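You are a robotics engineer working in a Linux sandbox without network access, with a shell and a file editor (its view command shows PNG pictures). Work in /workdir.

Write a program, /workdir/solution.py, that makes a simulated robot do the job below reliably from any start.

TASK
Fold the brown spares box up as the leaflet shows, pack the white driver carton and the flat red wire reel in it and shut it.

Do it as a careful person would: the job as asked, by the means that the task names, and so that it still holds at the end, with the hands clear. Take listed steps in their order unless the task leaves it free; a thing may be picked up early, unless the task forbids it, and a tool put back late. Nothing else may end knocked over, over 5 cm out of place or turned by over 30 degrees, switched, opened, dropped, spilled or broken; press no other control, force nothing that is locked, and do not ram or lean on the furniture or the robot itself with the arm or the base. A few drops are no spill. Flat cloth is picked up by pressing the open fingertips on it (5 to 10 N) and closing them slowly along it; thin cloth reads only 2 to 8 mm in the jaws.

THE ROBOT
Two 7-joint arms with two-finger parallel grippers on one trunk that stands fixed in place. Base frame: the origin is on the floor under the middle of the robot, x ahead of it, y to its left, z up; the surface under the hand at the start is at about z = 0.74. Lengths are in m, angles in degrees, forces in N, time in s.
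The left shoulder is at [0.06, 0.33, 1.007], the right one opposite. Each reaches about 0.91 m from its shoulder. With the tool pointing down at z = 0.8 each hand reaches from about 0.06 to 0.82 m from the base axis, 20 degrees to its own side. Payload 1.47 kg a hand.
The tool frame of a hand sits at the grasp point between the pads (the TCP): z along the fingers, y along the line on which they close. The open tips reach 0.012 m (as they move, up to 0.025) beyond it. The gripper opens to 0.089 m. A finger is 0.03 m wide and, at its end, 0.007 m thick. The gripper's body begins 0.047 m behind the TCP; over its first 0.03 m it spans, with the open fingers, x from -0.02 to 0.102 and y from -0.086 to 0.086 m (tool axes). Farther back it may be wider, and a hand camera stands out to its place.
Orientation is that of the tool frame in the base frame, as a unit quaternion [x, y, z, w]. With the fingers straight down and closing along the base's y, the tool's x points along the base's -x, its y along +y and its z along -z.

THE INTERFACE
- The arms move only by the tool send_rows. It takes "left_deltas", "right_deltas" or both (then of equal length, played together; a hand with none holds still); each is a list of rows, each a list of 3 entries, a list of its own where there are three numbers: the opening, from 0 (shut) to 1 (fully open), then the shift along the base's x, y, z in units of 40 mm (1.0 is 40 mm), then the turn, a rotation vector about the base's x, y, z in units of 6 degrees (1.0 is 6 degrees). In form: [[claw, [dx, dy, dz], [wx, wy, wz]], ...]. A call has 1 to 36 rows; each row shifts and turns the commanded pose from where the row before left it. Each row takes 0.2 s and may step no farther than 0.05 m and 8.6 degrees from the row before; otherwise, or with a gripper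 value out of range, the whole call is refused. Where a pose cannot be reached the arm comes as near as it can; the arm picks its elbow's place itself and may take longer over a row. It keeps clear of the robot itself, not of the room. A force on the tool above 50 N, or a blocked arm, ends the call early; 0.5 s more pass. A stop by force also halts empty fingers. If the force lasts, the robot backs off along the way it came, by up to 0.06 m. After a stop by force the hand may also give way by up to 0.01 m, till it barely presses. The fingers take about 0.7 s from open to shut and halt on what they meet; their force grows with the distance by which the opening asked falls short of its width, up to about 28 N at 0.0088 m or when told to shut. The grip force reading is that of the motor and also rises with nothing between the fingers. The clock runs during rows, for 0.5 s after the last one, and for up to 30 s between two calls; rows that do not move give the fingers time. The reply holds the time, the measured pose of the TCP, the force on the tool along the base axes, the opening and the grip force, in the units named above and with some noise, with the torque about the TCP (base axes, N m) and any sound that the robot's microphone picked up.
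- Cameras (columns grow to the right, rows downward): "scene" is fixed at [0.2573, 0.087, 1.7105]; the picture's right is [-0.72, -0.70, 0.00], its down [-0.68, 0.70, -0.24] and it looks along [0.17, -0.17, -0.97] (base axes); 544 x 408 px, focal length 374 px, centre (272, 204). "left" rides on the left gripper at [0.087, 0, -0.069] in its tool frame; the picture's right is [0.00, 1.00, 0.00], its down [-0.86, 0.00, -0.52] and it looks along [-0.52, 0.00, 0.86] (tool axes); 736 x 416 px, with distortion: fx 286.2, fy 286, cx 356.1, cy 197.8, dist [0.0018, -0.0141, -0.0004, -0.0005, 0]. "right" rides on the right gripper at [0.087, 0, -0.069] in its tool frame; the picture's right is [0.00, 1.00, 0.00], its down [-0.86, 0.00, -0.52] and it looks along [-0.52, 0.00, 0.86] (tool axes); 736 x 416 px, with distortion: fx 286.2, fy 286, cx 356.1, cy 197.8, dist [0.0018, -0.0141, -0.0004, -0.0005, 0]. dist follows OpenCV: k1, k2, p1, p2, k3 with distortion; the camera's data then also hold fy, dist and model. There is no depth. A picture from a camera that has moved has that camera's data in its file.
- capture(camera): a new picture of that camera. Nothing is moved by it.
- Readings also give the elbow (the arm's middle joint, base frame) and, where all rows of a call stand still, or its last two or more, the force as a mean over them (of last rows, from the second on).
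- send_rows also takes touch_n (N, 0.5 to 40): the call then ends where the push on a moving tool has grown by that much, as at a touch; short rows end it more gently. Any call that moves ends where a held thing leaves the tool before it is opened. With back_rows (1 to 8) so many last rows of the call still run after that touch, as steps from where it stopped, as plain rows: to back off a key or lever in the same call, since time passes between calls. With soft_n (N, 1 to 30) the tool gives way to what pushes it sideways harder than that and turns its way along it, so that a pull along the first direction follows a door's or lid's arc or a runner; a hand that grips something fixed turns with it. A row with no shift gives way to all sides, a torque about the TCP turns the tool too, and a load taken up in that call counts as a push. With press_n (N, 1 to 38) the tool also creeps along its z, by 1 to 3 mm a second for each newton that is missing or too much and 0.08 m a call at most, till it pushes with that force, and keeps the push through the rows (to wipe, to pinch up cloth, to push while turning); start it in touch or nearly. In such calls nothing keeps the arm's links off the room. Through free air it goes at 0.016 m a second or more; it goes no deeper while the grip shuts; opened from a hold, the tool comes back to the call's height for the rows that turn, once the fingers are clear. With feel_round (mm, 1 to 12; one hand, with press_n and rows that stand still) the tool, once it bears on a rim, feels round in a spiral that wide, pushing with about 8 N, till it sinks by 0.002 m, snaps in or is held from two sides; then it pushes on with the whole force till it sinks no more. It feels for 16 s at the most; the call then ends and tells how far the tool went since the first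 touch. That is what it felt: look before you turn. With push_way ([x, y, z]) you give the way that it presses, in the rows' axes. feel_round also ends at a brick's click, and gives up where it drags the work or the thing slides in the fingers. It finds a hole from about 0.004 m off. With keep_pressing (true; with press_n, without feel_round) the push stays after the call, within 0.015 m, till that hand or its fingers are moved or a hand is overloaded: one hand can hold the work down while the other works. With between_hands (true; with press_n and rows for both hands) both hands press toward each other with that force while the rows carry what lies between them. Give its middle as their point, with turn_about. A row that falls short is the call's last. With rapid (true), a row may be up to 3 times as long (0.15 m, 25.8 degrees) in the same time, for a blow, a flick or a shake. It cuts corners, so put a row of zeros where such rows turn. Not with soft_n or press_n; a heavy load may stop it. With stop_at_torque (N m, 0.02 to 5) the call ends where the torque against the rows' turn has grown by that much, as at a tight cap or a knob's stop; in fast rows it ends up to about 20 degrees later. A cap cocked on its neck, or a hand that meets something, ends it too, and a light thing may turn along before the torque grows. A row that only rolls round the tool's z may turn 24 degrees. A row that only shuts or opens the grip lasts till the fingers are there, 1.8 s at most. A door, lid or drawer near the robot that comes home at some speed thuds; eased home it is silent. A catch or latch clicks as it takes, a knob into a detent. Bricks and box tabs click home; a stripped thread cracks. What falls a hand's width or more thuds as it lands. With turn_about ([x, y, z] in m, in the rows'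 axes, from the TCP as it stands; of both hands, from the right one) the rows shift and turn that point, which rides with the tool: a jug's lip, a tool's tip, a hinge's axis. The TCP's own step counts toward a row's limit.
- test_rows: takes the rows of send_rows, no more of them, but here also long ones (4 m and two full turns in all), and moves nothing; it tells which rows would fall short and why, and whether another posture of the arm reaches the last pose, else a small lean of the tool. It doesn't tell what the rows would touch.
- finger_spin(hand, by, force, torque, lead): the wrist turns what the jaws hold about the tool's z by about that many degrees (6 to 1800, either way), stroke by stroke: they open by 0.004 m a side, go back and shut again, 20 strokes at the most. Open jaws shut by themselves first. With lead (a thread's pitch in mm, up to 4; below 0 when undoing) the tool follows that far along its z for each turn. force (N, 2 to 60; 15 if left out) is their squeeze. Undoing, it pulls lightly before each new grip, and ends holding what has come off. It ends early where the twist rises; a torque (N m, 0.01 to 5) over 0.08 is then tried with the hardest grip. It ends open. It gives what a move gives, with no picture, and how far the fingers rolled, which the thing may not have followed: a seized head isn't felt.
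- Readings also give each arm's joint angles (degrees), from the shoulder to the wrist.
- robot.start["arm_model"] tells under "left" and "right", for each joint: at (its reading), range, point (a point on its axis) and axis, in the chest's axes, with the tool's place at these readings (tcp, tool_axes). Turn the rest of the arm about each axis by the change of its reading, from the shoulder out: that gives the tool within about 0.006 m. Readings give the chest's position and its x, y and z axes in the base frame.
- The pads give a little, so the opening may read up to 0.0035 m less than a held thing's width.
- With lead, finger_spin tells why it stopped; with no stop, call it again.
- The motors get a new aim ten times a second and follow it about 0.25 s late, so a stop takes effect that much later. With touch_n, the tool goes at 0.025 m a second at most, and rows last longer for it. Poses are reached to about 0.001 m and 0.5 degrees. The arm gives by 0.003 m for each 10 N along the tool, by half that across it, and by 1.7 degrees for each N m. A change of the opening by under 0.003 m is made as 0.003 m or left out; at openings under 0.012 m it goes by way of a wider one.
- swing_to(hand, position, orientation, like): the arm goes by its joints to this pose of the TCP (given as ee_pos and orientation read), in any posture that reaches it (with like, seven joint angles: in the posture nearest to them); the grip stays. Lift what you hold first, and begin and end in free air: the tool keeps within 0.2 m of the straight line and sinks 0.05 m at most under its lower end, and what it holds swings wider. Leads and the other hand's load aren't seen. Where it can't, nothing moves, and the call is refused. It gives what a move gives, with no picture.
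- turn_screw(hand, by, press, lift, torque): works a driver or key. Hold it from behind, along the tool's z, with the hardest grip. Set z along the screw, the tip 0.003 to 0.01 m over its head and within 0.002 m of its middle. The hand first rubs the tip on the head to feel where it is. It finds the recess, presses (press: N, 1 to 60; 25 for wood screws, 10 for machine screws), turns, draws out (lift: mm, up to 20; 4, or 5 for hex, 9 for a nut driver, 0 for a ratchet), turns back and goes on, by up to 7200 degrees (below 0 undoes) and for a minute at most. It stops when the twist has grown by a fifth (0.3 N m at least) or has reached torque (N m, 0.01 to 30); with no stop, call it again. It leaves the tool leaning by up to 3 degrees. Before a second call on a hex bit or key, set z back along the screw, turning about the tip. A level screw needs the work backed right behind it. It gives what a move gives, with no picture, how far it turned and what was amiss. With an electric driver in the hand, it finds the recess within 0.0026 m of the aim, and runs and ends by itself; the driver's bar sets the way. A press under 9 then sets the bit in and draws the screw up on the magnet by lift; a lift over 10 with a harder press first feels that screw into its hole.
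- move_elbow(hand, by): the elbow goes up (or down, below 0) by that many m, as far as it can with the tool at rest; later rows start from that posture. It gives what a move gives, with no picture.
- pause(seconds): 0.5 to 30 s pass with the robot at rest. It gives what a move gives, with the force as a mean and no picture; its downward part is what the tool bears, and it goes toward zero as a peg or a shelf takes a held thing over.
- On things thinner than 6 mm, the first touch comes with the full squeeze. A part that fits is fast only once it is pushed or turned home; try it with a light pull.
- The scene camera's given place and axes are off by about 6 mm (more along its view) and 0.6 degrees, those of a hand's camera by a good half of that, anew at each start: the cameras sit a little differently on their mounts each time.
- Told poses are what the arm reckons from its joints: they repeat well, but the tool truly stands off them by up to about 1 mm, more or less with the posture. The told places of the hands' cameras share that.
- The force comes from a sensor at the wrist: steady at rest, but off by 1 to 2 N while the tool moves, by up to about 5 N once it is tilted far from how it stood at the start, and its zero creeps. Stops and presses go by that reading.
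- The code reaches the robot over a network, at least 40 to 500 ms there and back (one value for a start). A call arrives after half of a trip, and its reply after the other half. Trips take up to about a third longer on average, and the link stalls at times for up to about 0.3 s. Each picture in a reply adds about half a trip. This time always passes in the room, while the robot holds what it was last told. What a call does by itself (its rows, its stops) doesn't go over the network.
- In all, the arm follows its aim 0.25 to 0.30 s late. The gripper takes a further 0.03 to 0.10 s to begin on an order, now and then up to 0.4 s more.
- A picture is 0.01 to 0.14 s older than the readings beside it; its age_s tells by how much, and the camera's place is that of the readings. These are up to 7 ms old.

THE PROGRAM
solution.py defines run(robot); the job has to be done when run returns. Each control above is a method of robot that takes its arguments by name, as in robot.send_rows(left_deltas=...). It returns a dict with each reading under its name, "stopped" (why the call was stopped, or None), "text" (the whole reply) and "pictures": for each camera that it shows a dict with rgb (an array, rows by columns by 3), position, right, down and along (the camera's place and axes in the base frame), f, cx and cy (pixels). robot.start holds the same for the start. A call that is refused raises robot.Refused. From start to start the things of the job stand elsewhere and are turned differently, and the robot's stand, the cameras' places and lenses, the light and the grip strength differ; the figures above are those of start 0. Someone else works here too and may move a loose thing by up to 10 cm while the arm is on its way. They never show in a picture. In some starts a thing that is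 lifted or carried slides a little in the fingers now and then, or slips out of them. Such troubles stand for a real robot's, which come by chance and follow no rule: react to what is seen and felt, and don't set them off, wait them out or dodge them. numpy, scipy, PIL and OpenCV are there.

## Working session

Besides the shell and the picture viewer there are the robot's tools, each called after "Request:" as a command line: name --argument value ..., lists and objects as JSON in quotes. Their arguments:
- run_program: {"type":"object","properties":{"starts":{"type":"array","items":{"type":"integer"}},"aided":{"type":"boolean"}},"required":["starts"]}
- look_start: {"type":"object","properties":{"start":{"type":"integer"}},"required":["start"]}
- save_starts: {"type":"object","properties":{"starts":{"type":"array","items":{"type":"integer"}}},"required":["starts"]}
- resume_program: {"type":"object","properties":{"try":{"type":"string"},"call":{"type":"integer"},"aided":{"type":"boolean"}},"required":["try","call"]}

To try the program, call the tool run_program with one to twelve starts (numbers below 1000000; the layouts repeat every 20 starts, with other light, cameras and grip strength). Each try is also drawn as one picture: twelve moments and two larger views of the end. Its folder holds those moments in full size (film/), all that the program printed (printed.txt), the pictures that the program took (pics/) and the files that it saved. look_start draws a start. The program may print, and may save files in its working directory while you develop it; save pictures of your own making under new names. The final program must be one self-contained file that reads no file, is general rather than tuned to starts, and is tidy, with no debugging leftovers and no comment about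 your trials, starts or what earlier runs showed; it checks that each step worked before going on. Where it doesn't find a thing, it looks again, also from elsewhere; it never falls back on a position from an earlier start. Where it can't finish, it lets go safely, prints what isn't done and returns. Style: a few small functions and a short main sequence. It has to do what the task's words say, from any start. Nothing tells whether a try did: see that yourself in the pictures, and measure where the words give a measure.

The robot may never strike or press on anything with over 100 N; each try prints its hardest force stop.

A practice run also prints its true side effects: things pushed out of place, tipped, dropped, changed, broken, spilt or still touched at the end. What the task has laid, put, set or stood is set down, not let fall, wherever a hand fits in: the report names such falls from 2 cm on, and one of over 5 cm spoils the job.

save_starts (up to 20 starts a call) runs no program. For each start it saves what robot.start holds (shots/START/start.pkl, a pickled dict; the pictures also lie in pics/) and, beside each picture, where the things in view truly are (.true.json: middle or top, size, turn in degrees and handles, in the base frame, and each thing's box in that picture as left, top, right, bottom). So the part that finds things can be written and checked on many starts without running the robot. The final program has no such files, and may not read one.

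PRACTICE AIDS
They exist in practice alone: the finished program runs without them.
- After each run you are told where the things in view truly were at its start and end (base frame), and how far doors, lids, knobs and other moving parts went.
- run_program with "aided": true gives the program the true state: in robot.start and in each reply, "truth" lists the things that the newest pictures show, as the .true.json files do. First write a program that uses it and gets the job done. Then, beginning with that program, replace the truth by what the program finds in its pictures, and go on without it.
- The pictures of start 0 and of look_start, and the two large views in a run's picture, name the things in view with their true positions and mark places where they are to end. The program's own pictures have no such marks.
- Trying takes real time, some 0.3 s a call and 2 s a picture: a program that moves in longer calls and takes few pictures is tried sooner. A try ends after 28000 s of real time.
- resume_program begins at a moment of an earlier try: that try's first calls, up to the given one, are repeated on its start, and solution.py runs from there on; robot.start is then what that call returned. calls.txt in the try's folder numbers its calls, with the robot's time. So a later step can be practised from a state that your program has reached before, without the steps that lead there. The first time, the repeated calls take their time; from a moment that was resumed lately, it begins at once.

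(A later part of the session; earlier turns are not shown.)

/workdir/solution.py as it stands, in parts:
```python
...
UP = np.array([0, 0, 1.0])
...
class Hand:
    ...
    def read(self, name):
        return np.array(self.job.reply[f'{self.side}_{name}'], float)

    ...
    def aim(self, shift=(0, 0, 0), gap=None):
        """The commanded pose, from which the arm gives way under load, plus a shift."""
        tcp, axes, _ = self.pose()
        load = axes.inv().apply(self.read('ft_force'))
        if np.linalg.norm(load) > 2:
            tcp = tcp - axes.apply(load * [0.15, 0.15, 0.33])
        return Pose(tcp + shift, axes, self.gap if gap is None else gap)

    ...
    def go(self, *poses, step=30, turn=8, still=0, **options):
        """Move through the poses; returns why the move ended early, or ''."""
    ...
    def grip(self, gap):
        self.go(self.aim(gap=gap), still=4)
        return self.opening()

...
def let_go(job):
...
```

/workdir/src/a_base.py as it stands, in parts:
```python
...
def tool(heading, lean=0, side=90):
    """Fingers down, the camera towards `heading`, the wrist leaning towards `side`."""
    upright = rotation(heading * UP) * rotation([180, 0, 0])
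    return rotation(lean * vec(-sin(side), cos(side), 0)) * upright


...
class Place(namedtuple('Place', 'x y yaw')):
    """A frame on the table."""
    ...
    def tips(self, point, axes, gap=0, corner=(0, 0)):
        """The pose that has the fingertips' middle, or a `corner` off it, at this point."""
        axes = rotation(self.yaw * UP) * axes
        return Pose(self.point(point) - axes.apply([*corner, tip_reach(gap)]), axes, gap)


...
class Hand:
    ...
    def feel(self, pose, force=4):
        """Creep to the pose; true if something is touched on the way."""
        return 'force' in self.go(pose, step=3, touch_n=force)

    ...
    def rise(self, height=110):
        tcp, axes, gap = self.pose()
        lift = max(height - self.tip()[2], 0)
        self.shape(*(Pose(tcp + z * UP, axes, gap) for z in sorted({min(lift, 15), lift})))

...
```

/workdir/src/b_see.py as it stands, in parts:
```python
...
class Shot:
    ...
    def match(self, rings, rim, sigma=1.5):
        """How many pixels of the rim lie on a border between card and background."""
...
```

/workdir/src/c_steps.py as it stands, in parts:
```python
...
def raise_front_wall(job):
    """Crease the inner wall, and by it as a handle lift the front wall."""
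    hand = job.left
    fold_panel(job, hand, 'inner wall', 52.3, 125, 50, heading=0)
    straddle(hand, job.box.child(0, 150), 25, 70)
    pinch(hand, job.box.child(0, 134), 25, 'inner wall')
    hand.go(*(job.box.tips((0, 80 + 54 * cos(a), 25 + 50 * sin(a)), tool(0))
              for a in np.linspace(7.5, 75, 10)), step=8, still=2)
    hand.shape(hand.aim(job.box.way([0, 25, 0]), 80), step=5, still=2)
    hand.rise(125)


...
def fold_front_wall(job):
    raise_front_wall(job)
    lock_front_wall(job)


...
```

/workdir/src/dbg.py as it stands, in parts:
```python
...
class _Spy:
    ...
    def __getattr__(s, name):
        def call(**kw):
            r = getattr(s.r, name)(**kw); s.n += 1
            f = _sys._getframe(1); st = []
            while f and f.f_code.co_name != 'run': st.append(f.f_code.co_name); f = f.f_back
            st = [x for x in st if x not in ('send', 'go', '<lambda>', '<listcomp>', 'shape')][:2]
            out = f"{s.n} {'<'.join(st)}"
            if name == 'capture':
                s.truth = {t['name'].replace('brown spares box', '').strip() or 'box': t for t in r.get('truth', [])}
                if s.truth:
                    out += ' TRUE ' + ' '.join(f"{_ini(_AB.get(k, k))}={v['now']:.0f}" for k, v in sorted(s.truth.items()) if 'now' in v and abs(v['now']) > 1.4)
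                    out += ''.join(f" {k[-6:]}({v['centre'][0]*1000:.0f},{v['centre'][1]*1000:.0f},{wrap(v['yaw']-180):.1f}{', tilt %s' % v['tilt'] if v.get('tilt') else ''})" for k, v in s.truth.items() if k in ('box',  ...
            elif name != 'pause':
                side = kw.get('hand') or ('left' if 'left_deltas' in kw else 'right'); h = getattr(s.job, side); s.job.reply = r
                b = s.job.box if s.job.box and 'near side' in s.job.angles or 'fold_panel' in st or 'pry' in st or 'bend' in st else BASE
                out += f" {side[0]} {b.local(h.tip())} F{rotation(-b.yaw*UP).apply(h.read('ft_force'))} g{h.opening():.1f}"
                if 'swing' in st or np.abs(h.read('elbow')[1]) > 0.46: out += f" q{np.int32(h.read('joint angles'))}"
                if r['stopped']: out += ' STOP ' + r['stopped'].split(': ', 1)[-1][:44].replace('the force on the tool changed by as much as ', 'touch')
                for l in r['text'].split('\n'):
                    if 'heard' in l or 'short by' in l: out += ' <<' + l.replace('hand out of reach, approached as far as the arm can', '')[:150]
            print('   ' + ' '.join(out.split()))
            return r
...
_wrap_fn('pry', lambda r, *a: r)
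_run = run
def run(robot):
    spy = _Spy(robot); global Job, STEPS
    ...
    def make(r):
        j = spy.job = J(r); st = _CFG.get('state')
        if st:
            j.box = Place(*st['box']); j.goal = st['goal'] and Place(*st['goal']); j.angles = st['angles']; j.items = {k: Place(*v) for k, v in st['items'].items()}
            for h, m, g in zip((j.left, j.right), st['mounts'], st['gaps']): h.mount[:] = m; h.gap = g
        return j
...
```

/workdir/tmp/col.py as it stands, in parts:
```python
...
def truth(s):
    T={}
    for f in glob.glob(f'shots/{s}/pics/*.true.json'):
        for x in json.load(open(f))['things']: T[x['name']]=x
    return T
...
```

```bash
cd /workdir && grep -l -i click runs/*/printed.txt; for r in $(grep -l -i click runs/*/printed.txt | head -4); do echo $r; grep -v '^ *$' $r | grep -i -B14 -A4 click | cut -c1-210 | head -50; done
```

```text
runs/029_start0/printed.txt
runs/029_start0/printed.txt
   SEE FW=89.6 IW=100.3 Efb=89.1 Eff=89.6 Sf=88.6 Enb=88.2 Sn=88.6 WT=78.8 [([0.432, -0.124, 0.741], 179.0, 0)]
[319.0] pinch | l tip[-1.7 75.2 16.3] F[-2.9  1.7  0.2] g9.2 q[39,27,6,113,-4,40,48] <<heard: click, click
   SEE FW=89.7 IW=100.2 Efb=89.1 Eff=89.6 Sf=88.8 Enb=88.2 Sn=88.8 WT=80.2 [([0.428, -0.051, 0.745], 180.0, 1)]
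   SEE FW=89.7 IW=100.2 Efb=89.1 Eff=89.6 Sf=88.8 Enb=88.2 Sn=88.8 WT=80.2 [([0.428, -0.051, 0.745], 180.0, 1)]
[336.4] bite | r tip[   0.7 -329.6    0.9] F[ 0.3 -7.9 -0.3] g0.0 q[4,6,-11,150,1,24,-97]
[340.0] lift | r tip[   0.9 -322.7   39.6] F[ -0.2 -15.    2. ] g0.0 q[4,-1,-10,150,-2,31,-94]
```

```bash
cd /workdir && for f in 14 15 16; do echo "--- e$f"; cat dev/e$f.py | cut -c1-200; done
```

```text
--- e14
def run(robot):
    b = Bot(robot); b.boxframe()
    RL = tool(Z(0,1,30), [1,0,0])
    b.swing('left', *tipat([0,60,130], RL)[:2])
    b.swing('right', *tipat([-170,-20,120], tool([0,0,-1],[1,0,0]))[:2])
    hold(b, 'left', RL, [0,40], 35, [-0.3,0,-1])
    pry(b, 'right', (-146.5,-10), (-1,0), 55, 14, 50)
    fold(b, 'right', (-91.5,-10), (-1,0), 55, 20, 138, 20, push=9)
    up(b, 'left', 100, (0,60))
    b.snap('right'); b.boxframe()
    R = tool(DOWN, [0,1,0])
    b.go(right=[tipat([-95,-10,100], R, 50)]); b.go(right=[tipat([-95,-10,15], R, 50)])
    b.go(right=[tipat([-91.5,-10,15], R, 0)], still=4, tag='pinch')
    b.o = A(425,-120,740); b.F = Rot.identity()
    b.go(right=[tipat([-91.5,-10,15], R, 0)], step=10, turn=3, still=2)
    b.go(right=[(None,None,50)], still=3); up(b, 'right', 90)
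    b.snap('right'); b.boxframe()
    b.go(right=[tipat([100,-60,110], tool(DOWN,[-1,0,0]))])
    hold(b, 'left', RL, [-20,45], 35)
    pry(b, 'right', (146.5,-20), (1,0), 55, 14, 45)
    b.boxframe()
    fold(b, 'right', (91.5,-20), (1,0), 55, 20, 138, 20, push=9)
    ear(b, 'right', 1, -1, [-1,0,0])
    turn(b, 'right', [-100,-130,110], [(0,1),(1,0)])
    ear(b, 'right', -1, -1, [1,0,0])
    up(b, 'left', 110, (0,100))
    hold(b, 'right', tool(Z(0,-1,30), [1,0,0]), [0,-20], 30)
    b.snap('left'); b.boxframe()
    ear(b, 'left', 1, 1, [1,1,0]); nudge(b, 'left', 1, 55, [1,1,0])
    ear(b, 'left', -1, 1, [1,1,0]); nudge(b, 'left', -1, 55, [1,1,0])
    h = 'left'
    pry(b, h, (0,190.5), (0,1), 55, 12, 55, sign=1)
    fold(b, h, (0,134), (0,1), 55, 20, 125, 0, sign=1)
    R = tool(DOWN, [1,0,0])
    b.go(left=[tipat([0,150,110], R, 70)]); b.go(left=[tipat([0,150,25], R, 70)])
    b.go(left=[tipat([0,134,25], R, 0)], step=4, still=4, tag='pinch')
    b.go(left=[tipat([0,80+54*np.cos(t),25+50*np.sin(t)], R, 0) for t in np.radians(np.linspace(0,75,11)[1:])], step=8, still=2, tag='raised'); b.snap(h)
    p = b.pose(h)[0]
    b.go(left=[(p+[0,25,0], R, 80)], step=5, still=2); up(b, h, 50); b.snap(h)
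    fin()
--- e15
def run(robot):
    b = Bot(robot); b.snap('left'); b.boxframe(); h = 'left'
    def F2(v, z, lean, g, gg=None):
        w = tipat([0,v,z], tool(Z(0,1,lean), [1,0,0]), g, (0,-g/2,0))
        return (w[0], w[1], g if gg is None else gg)
    b.go(left=[F2(79,13,0,28), F2(79,10,0,25)], step=2, still=2, tag='a'); b.snap(h)
    b.go(left=[F2(79,9,0,21,0)], step=2, still=4, tag='shut'); b.snap(h); print(b.st['left_gripper_force'])
    b.go(left=[F2(79,9,5,17,0)], step=2, turn=2, still=3, tag='roll'); b.snap(h)
    b.go(left=[F2(79,9,10,14,0)], step=2, turn=2, still=3, tag='roll'); b.snap(h)
    b.go(left=[F2(79,9,10,10,0)], step=2, turn=2, still=3, tag='push'); b.snap(h)
    b.go(left=[F2(79,9,0,10,0)], step=2, turn=2, still=3, tag='back'); b.snap(h)
    b.go(left=[(None,None,24)], still=3); b.snap(h)
    fin()
--- e16
def run(robot):
    b = Bot(robot); b.snap('left'); b.boxframe(); h = 'right'
    R = tool(DOWN, [1,0,0])
    b.go(left=[tipat([0,73,20], R, 24)]); b.go(left=[tipat([0,73,20], R, 10)[:2]+(0,)], still=4, tag='pinch')
    up(b, h, 130, (0,-120))
    b.o = A(425,-50,740); b.F = Rot.identity()
    b.go(left=[tipat([0,73,20], R, 10)[:2]+(0,)], step=10, turn=3, still=2); b.snap('left')
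    turn(b, h, [0,-330,100], [(1,1),(0,1)])
    b.snap(h)
    pry(b, h, (0,-321), (0,-1), 46, 12, 55)
    fold(b, h, (0,-275), (0,-1), 46, 20, 120, 0)
    b.go(right=[tipat([0,-285,100], R, 60)]); b.go(right=[tipat([0,-285,18], R, 60)])
    b.go(right=[tipat([0,-275,18], R, 0)], step=4, still=4, tag='pinch')
    at = lambda a, r=198: tipat([0,-76.5-r*np.cos(np.radians(a)),18+r*np.sin(np.radians(a))], R, 0)
    for a in (30,60,90):
        b.go(right=[at(t) for t in np.arange(a-24,a+1,6)], still=2, tag=f'up{a}'); b.snap(h)
    b.snap('scene')
    b.go(right=[at(t) for t in np.arange(84,-1,-6)], still=2, tag='down'); b.snap(h)
    b.go(left=[(None,None,30)], still=3); b.snap('left'); up(b, 'left', 100); b.snap('left')
    hold(b, 'left', tool(Z(0,1,20), [1,0,0]), [0,-165], 35)
    b.go(right=[(None,None,60)], still=3); up(b, h, 90); b.snap(h); b.snap('scene')
    fin()
```

```bash
cd /workdir && for r in 026 027 028; do echo == $r; grep -v '^ *$' runs/$r*/printed.txt | tail -32 | sed 's/ q\[.*\]//; s/Efb=[-0-9.]* //; s/Enb=[-0-9.]* //' | cut -c1-190; done;  grep -v '^ *$' runs/029*/printed.txt | head -5 | cut -c1-190; grep -n "heard" dev/lib.py
```

```text
== 026
[158.2] free | r tip[  65.9 -104.   104.5] F[-0.2  0.1 -0.1] g0.0
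   SEE Sf=76.1 Sn=83.1 [([0.427, -0.124, 0.741], 179.0, 0)]
[171.8] ear | r tip[-64.1 -42.2  14.2] F[ 0.4 -0.1 -0.1] g0.0
   SEE Sf=76.1 Sn=77.7 [([0.428, -0.124, 0.741], 179.0, 0)]
[175.9] free | r tip[ -65.9 -104.   103.3] F[-0.2 -0.3 -0.1] g0.0
   SEE Sf=76.1 Sn=75.4 [([0.428, -0.124, 0.741], 179.0, 0)]
[187.6] hold | r tip[  0.6 -20.3   3.8] F[-8.  -3.1 26.1] g0.0
   SEE Sf=76.1 Sn=75.4 [([0.428, -0.123, 0.741], 179.0, 0)]
[196.8] ear | l tip[65.6 41.8 13.6] F[-0.6  0.4  0.3] g0.0
   SEE Eff=157.5 Sf=74.9 Sn=75.4 [([0.429, -0.123, 0.741], 179.0, 0)]
[200.8] free | l tip[ 66.1 104.8 103.8] F[-0.2 -0.1  0.3] g0.0
   SEE Eff=85.1 Sf=74.0 Sn=75.4 [([0.429, -0.123, 0.741], 179.0, 0)]
[205.8] nudge | l tip[121.1  55.4  99.6] F[-0.3  0.1  0.1] g0.0
   SEE Eff=85.1 Sf=84.9 Sn=75.4 [([0.429, -0.122, 0.741], 179.0, 0)]
[215.0] ear | l tip[-63.8  42.4  14. ] F[0.4 0.2 0.1] g0.0
   SEE Eff=85.1 Sf=84.9 Enf=162.5 Sn=77.9 [([0.429, -0.122, 0.741], 179.0, 0)]
[219.1] free | l tip[-65.5 103.9 104.3] F[-0.2 -0.1  0.3] g0.0
   SEE Eff=85.1 Sf=84.9 Enf=88.1 Sn=77.8 [([0.429, -0.122, 0.741], 179.0, 0)]
[223.3] nudge | l tip[-120.1   55.   100.5] F[ 0.1 -0.5  0.6] g0.0
   SEE Eff=85.1 Sf=84.9 Enf=88.1 Sn=83.8 [([0.429, -0.122, 0.741], 179.0, 0)]
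[231.8] bite | l tip[  0.5 207.7  -0.3] F[-1.1 10.4  4.7] g0.0
[236.1] lift | l tip[  1.  187.   45.4] F[-1.8  7.3  4.6] g0.0
   SEE IW=14.9 Eff=85.1 Sf=84.8 Enf=88.1 Sn=83.7 WT=36.5 [([0.43, -0.123, 0.741], 179.0, 0)]
   SEE Eff=85.1 Sf=84.8 Enf=88.1 Sn=83.7 WT=13.8 [([0.43, -0.123, 0.741], 179.0, 0)]
[245.6] folded | l tip[  0.5 126.8  38.4] F[0.5 2.4 1.7] g0.0
   SEE FW=4.5 IW=10.1 Eff=85.1 Sf=84.8 Enf=88.1 Sn=83.7 WT=109.8 [([0.431, -0.124, 0.741], 179.0, 0)]
[249.5] free | l tip[ -0.4 179.6 100.9] F[-0.3 -0.1  0.4] g0.0
   SEE Eff=85.1 Sf=84.8 Enf=88.1 Sn=83.7 WT=57.7 [([0.431, -0.124, 0.741], 179.0, 0)]
[257.6] pinch | l tip[  0.2 132.5  25.6] F[ 0.7 -2.4  0.5] g2.7
[260.8] raised | l tip[ 0.2 96.2 74.3] F[-1.3  4.7  2.6] g2.7
   SEE FW=68.0 IW=-6.6 Eff=86.1 Sf=84.4 Enf=88.1 Sn=83.7 WT=29.4 [([0.431, -0.124, 0.741], 179.0, 0)]
   SEE FW=32.9 Eff=85.1 Sf=84.4 Enf=88.1 Sn=83.7 WT=54.4 [([0.431, -0.124, 0.741], 179.0, 0)]
== 027
   SEE FW=32.9 Eff=85.1 Sf=84.4 Enf=88.1 Sn=83.7 WT=54.4 [([0.431, -0.124, 0.741], 179.0, 0)]
[272.8] 130,48 | l tip[  0.9 107.9  58.8] F[-0.3  1.2  1.2] g48.3
   SEE FW=55.8 IW=3.3 Eff=85.1 Sf=84.4 Enf=88.1 Sn=83.7 WT=82.2 [([0.431, -0.124, 0.741], 179.0, 0)]
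[276.0] 100,48 | l tip[ 0.4 77.7 58.3] F[0.2 1.8 1.3] g48.3
   SEE FW=67.2 IW=4.4 Eff=86.5 Sf=84.1 Enf=88.1 Sn=83.7 WT=89.5 [([0.431, -0.124, 0.741], 179.0, 0)]
[278.9] 79.5,48 | l tip[ 0.4 57.6 59.1] F[-0.2  2.7  3.1] g49.0
   SEE FW=88.9 IW=3.6 Eff=100.3 Sf=84.3 Enf=101.4 Sn=84.0 WT=72.3 [([0.431, -0.124, 0.741], 179.0, 0)]
[282.1] 79,47 | l tip[ 0.3 54.9 55.5] F[-0.9  2.2  4.5] g48.3
   SEE FW=91.0 IW=10.0 Eff=103.9 Sf=86.0 Enf=105.2 Sn=85.9 WT=74.2 [([0.431, -0.124, 0.741], 179.0, 0)]
[284.8] 78.5,45 | l tip[ 0.5 53.8 51.8] F[-3.8  5.3 10.6] g50.3
   SEE FW=90.9 IW=24.2 Eff=103.4 Sf=86.9 Enf=104.8 Sn=87.1 WT=71.0 [([0.431, -0.124, 0.741], 179.0, 0)]
[287.1] 78.5,38 | l tip[ 0.6 53.4 47.9] F[-6.   6.8 18. ] g52.0
   SEE FW=90.9 IW=38.0 Eff=102.3 Sf=87.6 Enf=103.8 Sn=88.1 WT=66.0 [([0.432, -0.124, 0.741], 179.0, 0)]
[290.1] 78.5,26 | l tip[ 1.6 55.3 27.2] F[-0.1  3.1  5. ] g48.3 STOP 5 (left hand): the held thing left the tool; the commanded p
   SEE FW=89.9 IW=29.8 Eff=91.1 Sf=90.1 Enf=91.5 Sn=90.2 WT=96.1 [([0.432, -0.124, 0.741], 179.0, 0)]
[292.5] 78.5,12 | l tip[ 2.5 53.9 21.5] F[-2.2  7.5 13.4] g50.7
   SEE FW=90.4 IW=31.1 Eff=90.7 Sf=90.1 Enf=91.4 Sn=90.2 WT=96.5 [([0.432, -0.124, 0.741], 179.0, 0)]
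[295.4] g30 | l tip[ 2.1 63.9 16. ] F[2.6 3.2 4.2] g32.0
   SEE FW=89.1 IW=52.8 Eff=89.6 Sf=90.0 Enf=89.6 Sn=90.0 WT=97.2 [([0.432, -0.124, 0.741], 179.0, 0)]
[298.1] g18 | l tip[ 2.  68.2 15.9] F[3.  1.3 3.3] g23.1
   SEE FW=88.9 IW=64.2 Eff=89.6 Sf=90.0 Enf=89.6 Sn=90.0 WT=96.2 [([0.432, -0.124, 0.741], 179.0, 0)]
[301.0] g10 | l tip[ 2.1 69.3 16.4] F[ 4.6 -4.1  0.9] g21.1
   SEE FW=88.9 IW=74.3 Eff=89.5 Sf=89.6 Enf=89.5 Sn=89.6 WT=89.1 [([0.432, -0.124, 0.741], 179.0, 0)]
[303.2] shut | l tip[ 2.  69.5 16.4] F[ 4.  -2.7  1.5] g20.7
   SEE FW=88.9 IW=75.9 Eff=89.5 Sf=89.6 Enf=89.5 Sn=89.6 WT=88.0 [([0.432, -0.123, 0.741], 179.0, 0)]
   SEE FW=88.1 IW=65.2 Eff=89.5 Sf=89.2 Enf=89.5 Sn=89.2 WT=85.5 [([0.432, -0.123, 0.741], 179.0, 0)]
   SEE FW=51.9 IW=43.5 Eff=85.1 Sf=84.9 Enf=88.1 Sn=83.8 WT=58.9 [([0.432, -0.123, 0.741], 179.0, 0)]
== 028
   SEE FW=89.1 IW=52.8 Eff=89.6 Sf=90.0 Enf=89.6 Sn=90.0 WT=97.2 [([0.432, -0.124, 0.741], 179.0, 0)]
[298.6] a | l tip[ 0.6 66.6 13.9] F[2.2 3.2 6.7] g26.5
   SEE FW=89.4 IW=60.3 Eff=89.6 Sf=90.0 Enf=89.6 Sn=90.0 WT=97.4 [([0.432, -0.124, 0.741], 179.0, 0)]
[301.2] shut | l tip[ 0.5 68.3 13.5] F[1.2 4.8 9.3] g22.8
   SEE FW=88.9 IW=71.8 Eff=89.5 Sf=89.2 Enf=89.5 Sn=89.2 WT=90.8 [([0.432, -0.124, 0.741], 179.0, 0)]
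25.7
[303.8] roll | l tip[ 0.6 70.7 14.1] F[1.2 4.6 9.1] g18.0
   SEE FW=89.0 IW=92.0 Eff=89.5 Sf=88.6 Enf=89.5 Sn=88.5 WT=77.4 [([0.432, -0.124, 0.741], 179.0, 0)]
[306.4] roll | l tip[ 0.7 72.1 14.1] F[3.5 0.7 7.1] g15.0
   SEE FW=89.3 IW=102.1 Eff=89.6 Sf=88.3 Enf=89.6 Sn=88.3 WT=71.2 [([0.432, -0.124, 0.741], 179.0, 0)]
[308.9] push | l tip[ 0.6 72.1 14.1] F[ 2.7 -1.7  8. ] g15.3
   SEE FW=89.3 IW=101.5 Eff=89.6 Sf=88.3 Enf=89.6 Sn=88.3 WT=71.8 [([0.432, -0.124, 0.741], 179.0, 0)]
[312.2] back | l tip[ 0.5 72.9 13.2] F[0.7 3.2 8.6] g13.6
   SEE FW=89.6 IW=105.4 Eff=89.6 Sf=88.3 Enf=89.6 Sn=88.3 WT=70.0 [([0.432, -0.124, 0.741], 179.0, 0)]
   SEE FW=89.6 IW=100.6 Eff=89.6 Sf=88.6 Enf=89.6 Sn=88.6 WT=78.5 [([0.432, -0.124, 0.741], 179.0, 0)]
   SEE FW=89.6 IW=100.3 Efb=89.1 Eff=89.6 Sf=88.6 Enb=88.2 Sn=88.6 WT=78.8 [([0.432, -0.124, 0.741], 179.0, 0)]
[319.0] pinch | l tip[-1.7 75.2 16.3] F[-2.9  1.7  0.2] g9.2 q[39,27,6,113,-4,40,48] <<heard: click, click
   SEE FW=89.7 IW=100.2 Efb=89.1 Eff=89.6 Sf=88.8 Enb=88.2 Sn=88.8 WT=80.2 [([0.428, -0.051, 0.745], 180.0, 1)]
   SEE FW=89.7 IW=100.2 Efb=89.1 Eff=89.6 Sf=88.8 Enb=88.2 Sn=88.8 WT=80.2 [([0.428, -0.051, 0.745], 180.0, 1)]
[336.4] bite | r tip[   0.7 -329.6    0.9] F[ 0.3 -7.9 -0.3] g0.0 q[4,6,-11,150,1,24,-97]
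```

```bash
cd /workdir && cat > ex <<'E'
#!/usr/bin/env python3
"""ex RUN step call  < code   (body of exp(job), with L, R, peek)"""
import sys,glob,json,py_compile,textwrap
a=sys.argv[1:]; src=''.join(open(f'/workdir/src/{f}.py').read() for f in ('a_base','b_see','c_steps'))
d=sorted(glob.glob(f'/workdir/runs/{a[0]}*'))[-1]
l=[l for l in open(d+'/printed.txt') if l.startswith(f'#STEP {a[1]} ')][0].split(' ',4)
cfg={'first':0,'call':int(a[2]) if len(a)>2 else int(l[3]),'state':json.loads(l[4])}
if len(a)>2: cfg['state']['gaps']=None
print(d.split('/')[-1],'call',cfg['call'])
src+='\ndef exp(job):\n    L, R = job.left, job.right\n'+textwrap.indent(sys.stdin.read(),'    ')+'\nSTEPS = [("exp", exp)]\ndef let_go(job): pass\n'
src+=f'\n_CFG = {cfg!r}\n'+open('/workdir/src/dbg.py').read()
open('/workdir/solution.py','w').write(src); py_compile.compile('/workdir/solution.py',doraise=True)
E
chmod +x ex; python3 - <<'E'
s=open('/workdir/src/dbg.py').read()
s=s.replace("for h, m, g in zip((j.left, j.right), st['mounts'], st['gaps']): h.mount[:] = m; h.gap = g",
"for h, m, g in zip((j.left, j.right), st['mounts'], st['gaps'] or [0 if h.read('gripper_force') > 10 else h.gap for h in (j.left, j.right)]): h.mount[:] = m; h.gap = g")
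s=s.replace("_run = run\n","""def peek(hand, cam=None): hand.job.robot.capture(camera=cam or hand.side)
def peeking(hand):
    send = hand.send
    def g(*a): r = send(*a); peek(hand); return r
    hand.send = g
_run = run
""")
s=s.replace("if x not in ('send', 'go',","if x not in ('g', 'peek', 'send', 'go',")
s=s.replace("for k, v in sorted(s.truth.items()) if 'now' in v and abs(v['now']) > 1.4)","for k, v in sorted(s.truth.items()) if 'now' in v and abs(v['now']) > 1.4 and not ('ear' in k and 84 < v['now'] < 92))")
s=s.replace("if k in ('box', 'white driver carton', 'flat red wire reel'))","if k == 'box' or k in ('white driver carton', 'flat red wire reel') and ('sight' in st or 'shut_lid' in st or 'survey' in st))")
s=s.replace("st = [x for x in st if x not in ('g', 'peek', 'send', 'go', '<lambda>', '<listcomp>', 'shape')][:2]\n            out = f\"{s.n} {'<'.join(st)}\"","st = [x for x in st if x not in ('g', 'peek', 'send', 'go', '<lambda>', '<listcomp>', 'shape')]\n            out = f\"{s.n} {'<'.join(st[:2])}\"")
open('/workdir/src/dbg.py','w').write(s)
E
./ex 040 5 <<'E'
peek(L); peeking(L)
for k in range(4):
    L.go(L.aim(-3*UP), step=1, still=2)
L.grip(24)
E
```

```text
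040_start5 call 254
```

Request:
resume_program --try "040_start5" --call 254 --aided true

```text
start 5: the program ran to its end; ended at 528 s after 11 calls; force stops 0; side effects: spares box is still touched; spares box inner is still touched; picture: runs/041_start5/film.png
truly, at the start (base frame, m): brown spares box middle [0.4, -0.166, 0.741], turned -177.0 degrees; white driver carton middle [0.301, 0.095, 0.748], turned 130.0 degrees; brown spares box inside top [0.4, -0.168, 0.743], turned -177.0 degrees; flat red wire reel middle [0.426, 0.161, 0.748], turned -89.0 degrees; brown spares box back wall middle [0.406, -0.27, 0.741], turned to -0.0 degrees (shut 90.0, open 0.0); brown spares box inner wall middle [0.391, -0.001, 0.741], turned to -0.0 degrees (shut 90.0, open 0.0); blue workshop t-shirt middle [0.578, 0.358, 0.784], its own corners (two of the hem, then the upper outer ends) [[0.672, 0.366, 0.744], [0.568, 0.339, 0.742], [0.658, 0.487, 0.752], [0.647, 0.298, 0.741]], the middle of its top edge [0.467, 0.39, 0.744], 12% lying open; brown spares box right back ear middle [0.287, -0.275, 0.741], turned to 0.0 degrees (shut 90.0, open 0.0); brown spares box left back ear middle [0.525, -0.262, 0.741], turned to 0.0 degrees (shut 90.0, open 0.0); brown spares box right side middle [0.281, -0.172, 0.741], turned to -0.0 degrees (shut 90.0, open 0.0); brown spares box left side middle [0.519, -0.159, 0.741], turned to -0.0 degrees (shut 90.0, open 0.0); brown spares box wall top middle [0.393, -0.031, 0.741], turned to -0.0 degrees (shut 90.0, open 0.0); brown spares box lid middle [0.412, -0.369, 0.741], turned to 0.0 degrees (shut 90.0, open 0.0); brown spares box front wall middle [0.395, -0.062, 0.741], turned to -0.0 degrees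 (shut 90.0, open 0.0); brown spares box right lid wing middle [0.304, -0.378, 0.741], turned to 0.0 degrees (shut 90.0, open 0.0); brown spares box left lid wing middle [0.52, -0.366, 0.741], turned to 0.0 degrees (shut 90.0, open 0.0)
truly, at the end (base frame, m): brown spares box middle [0.379, 0.014, 0.741], turned 179.0 degrees; white driver carton middle [0.321, 0.317, 0.748], turned -180.0 degrees; brown spares box inside top [0.378, 0.012, 0.743], turned 179.0 degrees; brown spares box inner wall middle [0.379, 0.079, 0.774], turned to 114.8 degrees (shut 90.0, open 0.0); brown spares box wall top middle [0.379, 0.088, 0.799], turned to 52.0 degrees (shut 90.0, open 0.0); brown spares box front wall middle [0.379, 0.09, 0.769], turned to 89.6 degrees (shut 90.0, open 0.0); brown spares box left front ear middle [0.443, 0.086, 0.77], turned to 89.6 degrees (shut 90.0, open 0.0); brown spares box left back ear middle [0.441, -0.063, 0.77], turned to 85.7 degrees (shut 90.0, open 0.0); brown spares box back wall middle [0.377, -0.091, 0.741], turned to 0.2 degrees (shut 90.0, open 0.0); brown spares box right back ear middle [0.314, -0.061, 0.77], turned to 85.3 degrees (shut 90.0, open 0.0); brown spares box left side middle [0.471, 0.013, 0.769], turned to 87.9 degrees (shut 90.0, open 0.0); brown spares box right side middle [0.286, 0.015, 0.769], turned to 87.8 degrees (shut 90.0, open 0.0); brown spares box lid middle [0.376, -0.19, 0.742], turned to -0.2 degrees (shut 90.0, open 0.0); brown spares box left lid wing middle [0.484, -0.194, 0.742], turned to 0.0 degrees (shut 90.0, open 0.0); brown spares box right lid wing middle [0.268, -0.192, 0.742], turned to 0.0 degrees (shut 90.0, open 0.0); brown spares box lid flap middle [0.375, -0.284, 0.742], turned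 to 0.0 degrees (shut 90.0, open 0.0)
truly, parts that move: brown spares box back wall turns from 90 (shut) to 0 (open) degrees: -0 at the start, -0 to 0.2 on the way, 0.2 at the end; brown spares box inner wall turns from 90 (shut) to 0 (open) degrees: -0 at the start, -0.3 to 121.9 on the way, 114.8 at the end; brown spares box right back ear turns from 90 (shut) to 0 (open) degrees: 0 at the start, -1.1 to 161 on the way, 85.3 at the end; brown spares box left back ear turns from 90 (shut) to 0 (open) degrees: 0 at the start, -6.1 to 162.7 on the way, 85.7 at the end; brown spares box right side turns from 90 (shut) to 0 (open) degrees: -0 at the start, -0 to 89.7 on the way, 87.8 at the end; brown spares box left side turns from 90 (shut) to 0 (open) degrees: -0 at the start, -0 to 92 on the way, 87.9 at the end; brown spares box wall top turns from 90 (shut) to 0 (open) degrees: -0 at the start, -0 to 60.1 on the way, 52 at the end; brown spares box lid turns from 90 (shut) to 0 (open) degrees: 0 at the start, -0.2 to 0 on the way, -0.2 at the end
```

```bash
cd /workdir && ./lg l
```

```text
== runs/041_start5
#STEP 0 exp 254
255 exp TRUE fw=90 iw=121 fs=88 ns=88 wt=58 box(378,14,-1.0)
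256 exp l [-0.5 75. 19.2] F[-2.1 5.8 4.3] g9.1
257 exp TRUE fw=90 iw=121 fs=88 ns=88 wt=59 box(378,14,-1.0)
258 exp l [-0.4 74.8 19.2] F[-4.1 7.6 11.9] g9.1
259 exp TRUE fw=90 iw=120 fs=88 ns=88 wt=59 box(378,14,-1.0)
260 exp l [-0.3 74.7 19.1] F[-7.2 9.8 18.8] g9.1
261 exp TRUE fw=90 iw=120 fs=88 ns=88 wt=60 box(378,14,-1.0)
262 exp l [-0.2 74.6 19. ] F[-9.1 12.2 25.4] g9.1
263 exp TRUE fw=90 iw=119 fs=88 ns=88 wt=60 box(378,14,-1.0)
264 grip<exp l [-0.2 74.2 19.8] F[ 1.2 -1.5 2. ] g24.3
265 grip<exp TRUE fw=90 iw=115 fs=88 ns=88 wt=52 box(378,14,-1.0)
The box is folded, packed and shut.
```

```bash
cd /workdir && sed -i "s/fold_panel(job, hand, 'inner wall', 52.3, 125, 50, heading=0)/fold_panel(job, hand, 'wall top', 59, 125, 50, heading=0)/" src/c_steps.py && ./ex 040 4 <<'E'
peeking(L)
fold_front_wall(job)
L.grip(24)
E
```

```text
040_start5 call 212
```

Request:
resume_program --try "040_start5" --call 212 --aided true

```text
start 5: the program ran to its end; ended at 533 s after 91 calls; force stops 0; side effects: spares box is still touched; picture: runs/042_start5/film.png
truly, at the start (base frame, m): brown spares box middle [0.4, -0.166, 0.741], turned -177.0 degrees; white driver carton middle [0.301, 0.095, 0.748], turned 130.0 degrees; brown spares box inside top [0.4, -0.168, 0.743], turned -177.0 degrees; flat red wire reel middle [0.426, 0.161, 0.748], turned -89.0 degrees; brown spares box back wall middle [0.406, -0.27, 0.741], turned to -0.0 degrees (shut 90.0, open 0.0); brown spares box inner wall middle [0.391, -0.001, 0.741], turned to -0.0 degrees (shut 90.0, open 0.0); blue workshop t-shirt middle [0.578, 0.358, 0.784], its own corners (two of the hem, then the upper outer ends) [[0.672, 0.366, 0.744], [0.568, 0.339, 0.742], [0.658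, 0.487, 0.752], [0.647, 0.298, 0.741]], the middle of its top edge [0.467, 0.39, 0.744], 12% lying open; brown spares box right back ear middle [0.287, -0.275, 0.741], turned to 0.0 degrees (shut 90.0, open 0.0); brown spares box left back ear middle [0.525, -0.262, 0.741], turned to 0.0 degrees (shut 90.0, open 0.0); brown spares box right side middle [0.281, -0.172, 0.741], turned to -0.0 degrees (shut 90.0, open 0.0); brown spares box left side middle [0.519, -0.159, 0.741], turned to -0.0 degrees (shut 90.0, open 0.0); brown spares box wall top middle [0.393, -0.031, 0.741], turned to -0.0 degrees (shut 90.0, open 0.0); brown spares box lid middle [0.412, -0.369, 0.741], turned to 0.0 degrees (shut 90.0, open 0.0); brown spares box front wall middle [0.395, -0.062, 0.741], turned to -0.0 degrees (shut 90.0, open 0.0); brown spares box right lid wing middle [0.304, -0.378, 0.741], turned to 0.0 degrees (shut 90.0, open 0.0); brown spares box left lid wing middle [0.52, -0.366, 0.741], turned to 0.0 degrees (shut 90.0, open 0.0)
truly, at the end (base frame, m): brown spares box middle [0.379, 0.014, 0.741], turned 179.0 degrees; white driver carton middle [0.321, 0.317, 0.748], turned -180.0 degrees; brown spares box inside top [0.379, 0.013, 0.743], turned 179.0 degrees; flat red wire reel middle [0.322, 0.432, 0.748], turned -89.0 degrees; brown spares box inner wall middle [0.38, 0.084, 0.771], turned to 104.0 degrees (shut 90.0, open 0.0); brown spares box front wall middle [0.38, 0.091, 0.769], turned to 89.7 degrees (shut 90.0, open 0.0); brown spares box wall top middle [0.38, 0.088, 0.797], turned to 75.0 degrees (shut 90.0, open 0.0); brown spares box left front ear middle [0.443, 0.087, 0.77], turned to 89.6 degrees (shut 90.0, open 0.0); brown spares box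 left back ear middle [0.441, -0.062, 0.77], turned to 85.7 degrees (shut 90.0, open 0.0); brown spares box back wall middle [0.377, -0.09, 0.742], turned to 0.2 degrees (shut 90.0, open 0.0); brown spares box right back ear middle [0.315, -0.06, 0.77], turned to 85.2 degrees (shut 90.0, open 0.0); brown spares box left side middle [0.471, 0.013, 0.769], turned to 88.7 degrees (shut 90.0, open 0.0); brown spares box right side middle [0.287, 0.016, 0.769], turned to 88.5 degrees (shut 90.0, open 0.0); brown spares box lid middle [0.376, -0.189, 0.742], turned to -0.2 degrees (shut 90.0, open 0.0); brown spares box left lid wing middle [0.484, -0.194, 0.742], turned to 0.0 degrees (shut 90.0, open 0.0); brown spares box right lid wing middle [0.268, -0.19, 0.742], turned to 0.0 degrees (shut 90.0, open 0.0)
truly, parts that move: brown spares box back wall turns from 90 (shut) to 0 (open) degrees: -0 at the start, -0 to 0.6 on the way, 0.2 at the end; brown spares box inner wall turns from 90 (shut) to 0 (open) degrees: -0 at the start, -3 to 109.2 on the way, 104 at the end; brown spares box right back ear turns from 90 (shut) to 0 (open) degrees: 0 at the start, -1.1 to 161 on the way, 85.2 at the end; brown spares box left back ear turns from 90 (shut) to 0 (open) degrees: 0 at the start, -6.1 to 162.7 on the way, 85.7 at the end; brown spares box right side turns from 90 (shut) to 0 (open) degrees: -0 at the start, -0 to 91.5 on the way, 88.5 at the end; brown spares box left side turns from 90 (shut) to 0 (open) degrees: -0 at the start, -0 to 92 on the way, 88.7 at the end; brown spares box wall top turns from 90 (shut) to 0 (open) degrees: -0 at the start, -0 to 104.1 on the way, 75 at the end; brown spares box lid turns from 90 (shut) to 0 (open) degrees: 0 at the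 start, -0.2 to 0 on the way, -0.2 at the end
```

```bash
cd /workdir && cat > lp <<'E'
#!/bin/bash
# log with TRUE lines joined to the move before
./lg "${1:-l}" . 900 | python3 -c "
import sys,re
out=[]
for l in sys.stdin:
    l=l.rstrip()
    m=re.match(r'\d+ (\S+) TRUE(.*)',l)
    if m and out and 'shot' not in m[1]: out[-1]+=' |'+m[2]
    elif re.match(r'\d+ (rise|shot|stand_by)\S* [lr] ',l) and 'STOP' not in l and '<<' not in l: pass
    else: out.append(re.sub(r'<\w+ ',' ',l,1).replace('the held thing left the tool; the commanded','left'))
print('\n'.join(out))" | grep -E -- "${2:-.}" | tail -${3:-90} | cut -c1-200
E
chmod +x lp; ./lp
```

```text
== runs/042_start5
#STEP 0 exp 212
213 fold_panel l [ 0.1 214.1 121. ] F[0.1 0. 0.2] g0.0 | fs=86 ns=81 box(377,13,-1.0)
215 pry l [ -0.2 210.4 14.9] F[0.1 0. 0.5] g0.0 | fs=86 ns=81 box(377,13,-1.0)
217 feel l [ 0.1 211.7 0.2] F[0.1 0.2 0.4] g0.0 STOP touch | fs=86 ns=81 box(377,13,-1.0)
219 pry l [ 0.5 209.2 0.4] F[0.1 0.2 0.5] g0.0 STOP touch | fs=86 ns=81 box(377,13,-1.0)
221 pry l [ 0.3 207. 0.2] F[-0.2 1.3 2.4] g0.0 | fs=86 ns=81 box(377,13,-1.0)
223 push l [ 0.1 204.5 0.4] F[ 0.2 12.4 4.7] g0.0 | fs=86 ns=81 box(377,13,-1.0)
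225 push l [ 0.2 188.7 45.6] F[-1.4 8. 3.4] g0.0 | fw=4 iw=15 fs=86 ns=81 wt=26 box(377,13,-1.0)
227 pry l [ -0.4 211.3 36. ] F[ 0.2 -0.1 0.4] g0.0 | fs=86 ns=81 wt=7 box(377,13,-1.0)
* pry True
229 bend l [ -0.3 212.2 4.5] F[-0.2 0.1 0.5] g0.0 | fs=86 ns=81 wt=7 box(377,13,-1.0)
231 bend l [ 0.8 120.4 42.2] F[0. 2.7 1.1] g0.0 | fw=6 iw=18 fs=86 ns=81 wt=104 box(378,11,-1.0)
233 bend l [ -0.3 176.5 110.6] F[ 0.2 -0.1 0.3] g0.0 | iw=7 fs=86 ns=81 wt=53 box(378,11,-1.0) | iw=7 fs=86 ns=81 wt=53 box(378,11,-1.0)
237 fold_panel l [ -0.1 20.3 169.9] F[-0.1 0.4 0.5] g0.0 | iw=7 fs=86 ns=81 wt=53 box(378,11,-1.0) | iw=7 fs=86 ns=81 wt=53 box(378,11,-1.0)
242 shot TRUE iw=7 fs=86 ns=81 wt=53 box(378,11,-1.0)
243 shot TRUE iw=7 fs=86 ns=81 wt=53 box(378,11,-1.0)
* fit_box (376.2,13.7,-1.0) 687 ns=82 fs=85
* fit_angle wall top 54.0
* fit_box (376.2,13.7,-1.0) 695 ns=82 fs=85
244 straddle l [ 1.3 150.1 76.4] F[ 0.6 -0.1 0.7] g70.5 | iw=7 fs=86 ns=81 wt=53 box(378,11,-1.0)
246 feel l [ -1.1 150.1 31.5] F[-0.1 0.4 0.4] g70.5 | iw=7 fs=86 ns=81 wt=53 box(378,11,-1.0)
248 pinch l [ 0.7 132.2 25.2] F[ 0.1 -2.4 1.8] g3.2 | iw=14 fs=86 ns=81 wt=75 box(378,12,-1.0)
250 raise_front_wall l [ 0.2 98.4 75.2] F[-0.3 6.5 5.7] g2.9 | fw=65 iw=-3 fs=85 ns=81 wt=30 box(378,13,-1.0)
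252 raise_front_wall l [ -0.3 120.5 82.5] F[ 0.3 -0.1 0.1] g80.4 | fw=30 iw=5 fs=85 ns=81 wt=51 box(378,13,-1.0) | fw=30 iw=5 fs=85 ns=81 wt=51 box(378,13,-1.0) | fw=30 iw=5 fs=85 ns=81 wt=51 box(378,
258 lock_front_wall l [ 0.3 172.9 58.8] F[-0.2 0.3 0. ] g48.1 | fw=30 iw=5 fs=85 ns=81 wt=51 box(378,13,-1.0)
260 lock_front_wall l [ 0.5 108.9 57.6] F[1. 1.7 0.6] g48.1 | fw=51 iw=9 fs=85 ns=81 wt=82 box(378,13,-1.0)
262 lock_front_wall l [ 0.6 58.3 59.1] F[1. 3.2 1. ] g48.8 | fw=86 iw=9 fs=85 nfe=103 ns=82 wt=72 box(378,13,-1.0)
264 lock_front_wall l [ 0.6 54.6 55.4] F[0.1 0.5 3.9] g48.8 | fw=90 iw=13 ffe=97 fs=86 nfe=111 ns=85 wt=74 box(378,13,-1.0)
266 lock_front_wall l [ 0.5 54.9 49.2] F[ 0.6 -0.4 5.3] g48.8 | fw=90 iw=15 ffe=97 fs=89 nfe=111 ns=91 wt=85 box(378,13,-1.0)
268 lock_front_wall l [ 0.6 52.2 47.5] F[-2.5 1.5 18.7] g51.7 | fw=91 iw=21 ffe=94 fs=88 nfe=110 ns=92 wt=81 box(378,14,-1.0)
270 lock_front_wall l [-2.1 58.6 27.1] F[ 0. -0.1 2.8] g45.2 STOP left | fw=88 iw=44 fs=90 ns=90 wt=89 box(378,14,-1.0)
272 lock_front_wall l [-0.1 55.8 30.8] F[-1.7 1.1 -0.1] g46.0 | fw=89 iw=38 fs=89 ns=89 wt=88 box(378,14,-1.0)
274 lock_front_wall l [ 0.4 58.7 25.1] F[1. 1.2 0.7] g39.1 STOP left | fw=89 iw=42 fs=90 ns=90 wt=94 box(378,14,-1.0)
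276 lock_front_wall l [ 0.4 58.6 23.9] F[-0. 2.1 3.9] g39.1 | fw=90 iw=42 fs=90 ns=90 wt=95 box(378,14,-1.0)
278 lock_front_wall l [-0.2 61.8 19.4] F[ 1.3 -0.2 0.8] g32.9 STOP left | fw=89 iw=51 fs=90 ns=90 wt=96 box(378,14,-1.0)
280 lock_front_wall l [-0.2 63.3 18.9] F[-1.1 0.9 4.1] g30.0 | fw=89 iw=54 fs=90 ns=90 wt=97 box(378,14,-1.0)
282 lock_front_wall l [ 0.2 66.2 16.1] F[ 1.5 0.2 -0.1] g23.9 STOP left | fw=89 iw=63 fs=90 ns=90 wt=97 box(378,14,-1.0)
284 lock_front_wall l [ 0.1 66.3 16.1] F[0.6 1.1 2.3] g23.9 STOP left | fw=89 iw=63 fs=90 ns=90 wt=97 box(378,14,-1.0)
286 lock_front_wall l [-0.1 67. 16.1] F[-2.8 2.5 13.5] g22.4 | fw=89 iw=70 fs=90 ns=90 wt=92 box(378,14,-1.0)
288 lock_front_wall l [ 0.5 69.2 16.5] F[-3.3 -0.5 14.8] g17.7 | fw=89 iw=90 fs=89 ns=89 wt=78 box(379,14,-1.0)
290 lock_front_wall l [ 0.4 71. 16.2] F[-0.6 -7.2 15.1] g14.4 | fw=89 iw=102 fs=89 ns=88 wt=72 box(379,14,-1.0)
292 lock_front_wall l [ 0.6 71. 16.1] F[ -0.6 -12.8 12.4] g15.2 | fw=89 iw=102 fs=89 ns=88 wt=72 box(379,14,-1.0)
294 lock_front_wall l [ 0.4 71.9 15.7] F[-2.4 -6.6 16.8] g14.1 | fw=89 iw=103 fs=89 ns=88 wt=71 box(379,14,-1.0)
296 grip l [ 0.2 72.9 15.9] F[0.2 0.1 0. ] g24.3 | fw=90 iw=109 fs=89 ns=88 wt=70 box(379,14,-1.0)
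298 lock_front_wall l [-2.7 79.7 10.6] F[-0. 0.1 0.1] g24.3 | fw=90 iw=109 fs=89 ns=88 wt=70 box(379,14,-1.0)
300 lock_front_wall l [-2.2 74.1 15.6] F[-2.3 1.5 -4.9] g9.1 | fw=90 iw=109 fs=89 ns=88 wt=71 box(379,14,-1.0)
302 grip l [-2.4 74.2 14.3] F[0.1 0.3 0.2] g24.3 | fw=90 iw=104 fs=89 ns=88 wt=75 box(379,14,-1.0)
The box is folded, packed and shut.<string>:9: DeprecationWarning: 'count' is passed as positional argument
```

```bash
cd /workdir && sed -i 's/,l,1)/,l,count=1)/' lp && ./ex 042 0 295 <<'E'
job.box = Place(376.2,13.7,-1.0); job.angles['wall top']=70
L.gap=0
L.grip(24); print(job.reply['text'][:900])
L.go(L.aim(), still=2); print(job.reply['text'][:200])
L.go(L.aim(2*UP), still=2); print(job.reply['text'][:200])
L.go(L.aim(2*UP), still=2); print(job.reply['text'][:200])
peeking(L)
L.rise(80)
for x in (50,-50):
    L.go(job.box.tips((x,73,75),tool(90)), still=2)
    L.feel(job.box.tips((x,73,45),tool(90)))
    for k in range(3): L.go(L.aim(-3*UP), step=1, still=2)
    L.go(job.box.tips((x,73,75),tool(90)))
E
```

```text
042_start5 call 295
```

Request:
resume_program --try "042_start5" --call 295 --aided true

```text
start 5: the program ran to its end; ended at 559 s after 32 calls; force stops 0; side effects: spares box is still touched; picture: runs/043_start5/film.png
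truly, at the start (base frame, m): brown spares box middle [0.4, -0.166, 0.741], turned -177.0 degrees; white driver carton middle [0.301, 0.095, 0.748], turned 130.0 degrees; brown spares box inside top [0.4, -0.168, 0.743], turned -177.0 degrees; flat red wire reel middle [0.426, 0.161, 0.748], turned -89.0 degrees; brown spares box back wall middle [0.406, -0.27, 0.741], turned to -0.0 degrees (shut 90.0, open 0.0); brown spares box inner wall middle [0.391, -0.001, 0.741], turned to -0.0 degrees (shut 90.0, open 0.0); blue workshop t-shirt middle [0.578, 0.358, 0.784], its own corners (two of the hem, then the upper outer ends) [[0.672, 0.366, 0.744], [0.568, 0.339, 0.742], [0.658, 0.487, 0.752], [0.647, 0.298, 0.741]], the middle of its top edge [0.467, 0.39, 0.744], 12% lying open; brown spares box right back ear middle [0.287, -0.275, 0.741], turned to 0.0 degrees (shut 90.0, open 0.0); brown spares box left back ear middle [0.525, -0.262, 0.741], turned to 0.0 degrees (shut 90.0, open 0.0); brown spares box right side middle [0.281, -0.172, 0.741], turned to -0.0 degrees (shut 90.0, open 0.0); brown spares box left side middle [0.519, -0.159, 0.741], turned to -0.0 degrees (shut 90.0, open 0.0); brown spares box wall top middle [0.393, -0.031, 0.741], turned to -0.0 degrees (shut 90.0, open 0.0); brown spares box lid middle [0.412, -0.369, 0.741], turned to 0.0 degrees (shut 90.0, open 0.0); brown spares box front wall middle [0.395, -0.062, 0.741], turned to -0.0 degrees (shut 90.0, open 0.0); brown spares box right lid wing middle [0.304, -0.378, 0.741], turned to 0.0 degrees (shut 90.0, open 0.0); brown spares box left lid wing middle [0.52, -0.366, 0.741], turned to 0.0 degrees (shut 90.0, open 0.0)
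truly, at the end (base frame, m): brown spares box middle [0.379, 0.014, 0.741], turned 179.0 degrees; brown spares box inside top [0.379, 0.013, 0.743], turned 179.0 degrees; brown spares box wall top middle [0.38, 0.088, 0.798], turned to 69.7 degrees (shut 90.0, open 0.0); brown spares box left back ear middle [0.441, -0.062, 0.77], turned to 85.7 degrees (shut 90.0, open 0.0); brown spares box back wall middle [0.377, -0.09, 0.742], turned to 0.2 degrees (shut 90.0, open 0.0); brown spares box right back ear middle [0.315, -0.06, 0.77], turned to 85.2 degrees (shut 90.0, open 0.0); brown spares box inner wall middle [0.38, 0.083, 0.772], turned to 107.9 degrees (shut 90.0, open 0.0); brown spares box front wall middle [0.38, 0.091, 0.769], turned to 89.7 degrees (shut 90.0, open 0.0); brown spares box left side middle [0.471, 0.013, 0.769], turned to 88.3 degrees (shut 90.0, open 0.0); brown spares box right side middle [0.287, 0.016, 0.769], turned to 88.3 degrees (shut 90.0, open 0.0); brown spares box left front ear middle [0.443, 0.087, 0.77], turned to 89.6 degrees (shut 90.0, open 0.0); brown spares box lid middle [0.376, -0.189, 0.742], turned to -0.2 degrees (shut 90.0, open 0.0); brown spares box left lid wing middle [0.484, -0.194, 0.742], turned to 0.0 degrees (shut 90.0, open 0.0); brown spares box right lid wing middle [0.268, -0.191, 0.742], turned to 0.0 degrees (shut 90.0, open 0.0); brown spares box lid flap middle [0.375, -0.283, 0.741], turned to 0.0 degrees (shut 90.0, open 0.0); box leaflet middle [0.689, -0.05, 0.873], turned -78.0 degrees
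truly, parts that move: brown spares box back wall turns from 90 (shut) to 0 (open) degrees: -0 at the start, -0 to 0.2 on the way, 0.2 at the end; brown spares box inner wall turns from 90 (shut) to 0 (open) degrees: -0 at the start, -3 to 109 on the way, 107.9 at the end; brown spares box right back ear turns from 90 (shut) to 0 (open) degrees: 0 at the start, 0 to 85.4 on the way, 85.2 at the end; brown spares box left back ear turns from 90 (shut) to 0 (open) degrees: 0 at the start, 0 to 85.8 on the way, 85.7 at the end; brown spares box right side turns from 90 (shut) to 0 (open) degrees: -0 at the start, -0 to 91.5 on the way, 88.3 at the end; brown spares box left side turns from 90 (shut) to 0 (open) degrees: -0 at the start, -0 to 90 on the way, 88.3 at the end; brown spares box wall top turns from 90 (shut) to 0 (open) degrees: -0 at the start, -0 to 104.1 on the way, 69.7 at the end; brown spares box lid turns from 90 (shut) to 0 (open) degrees: 0 at the start, -0.2 to 0 on the way, -0.2 at the end
```

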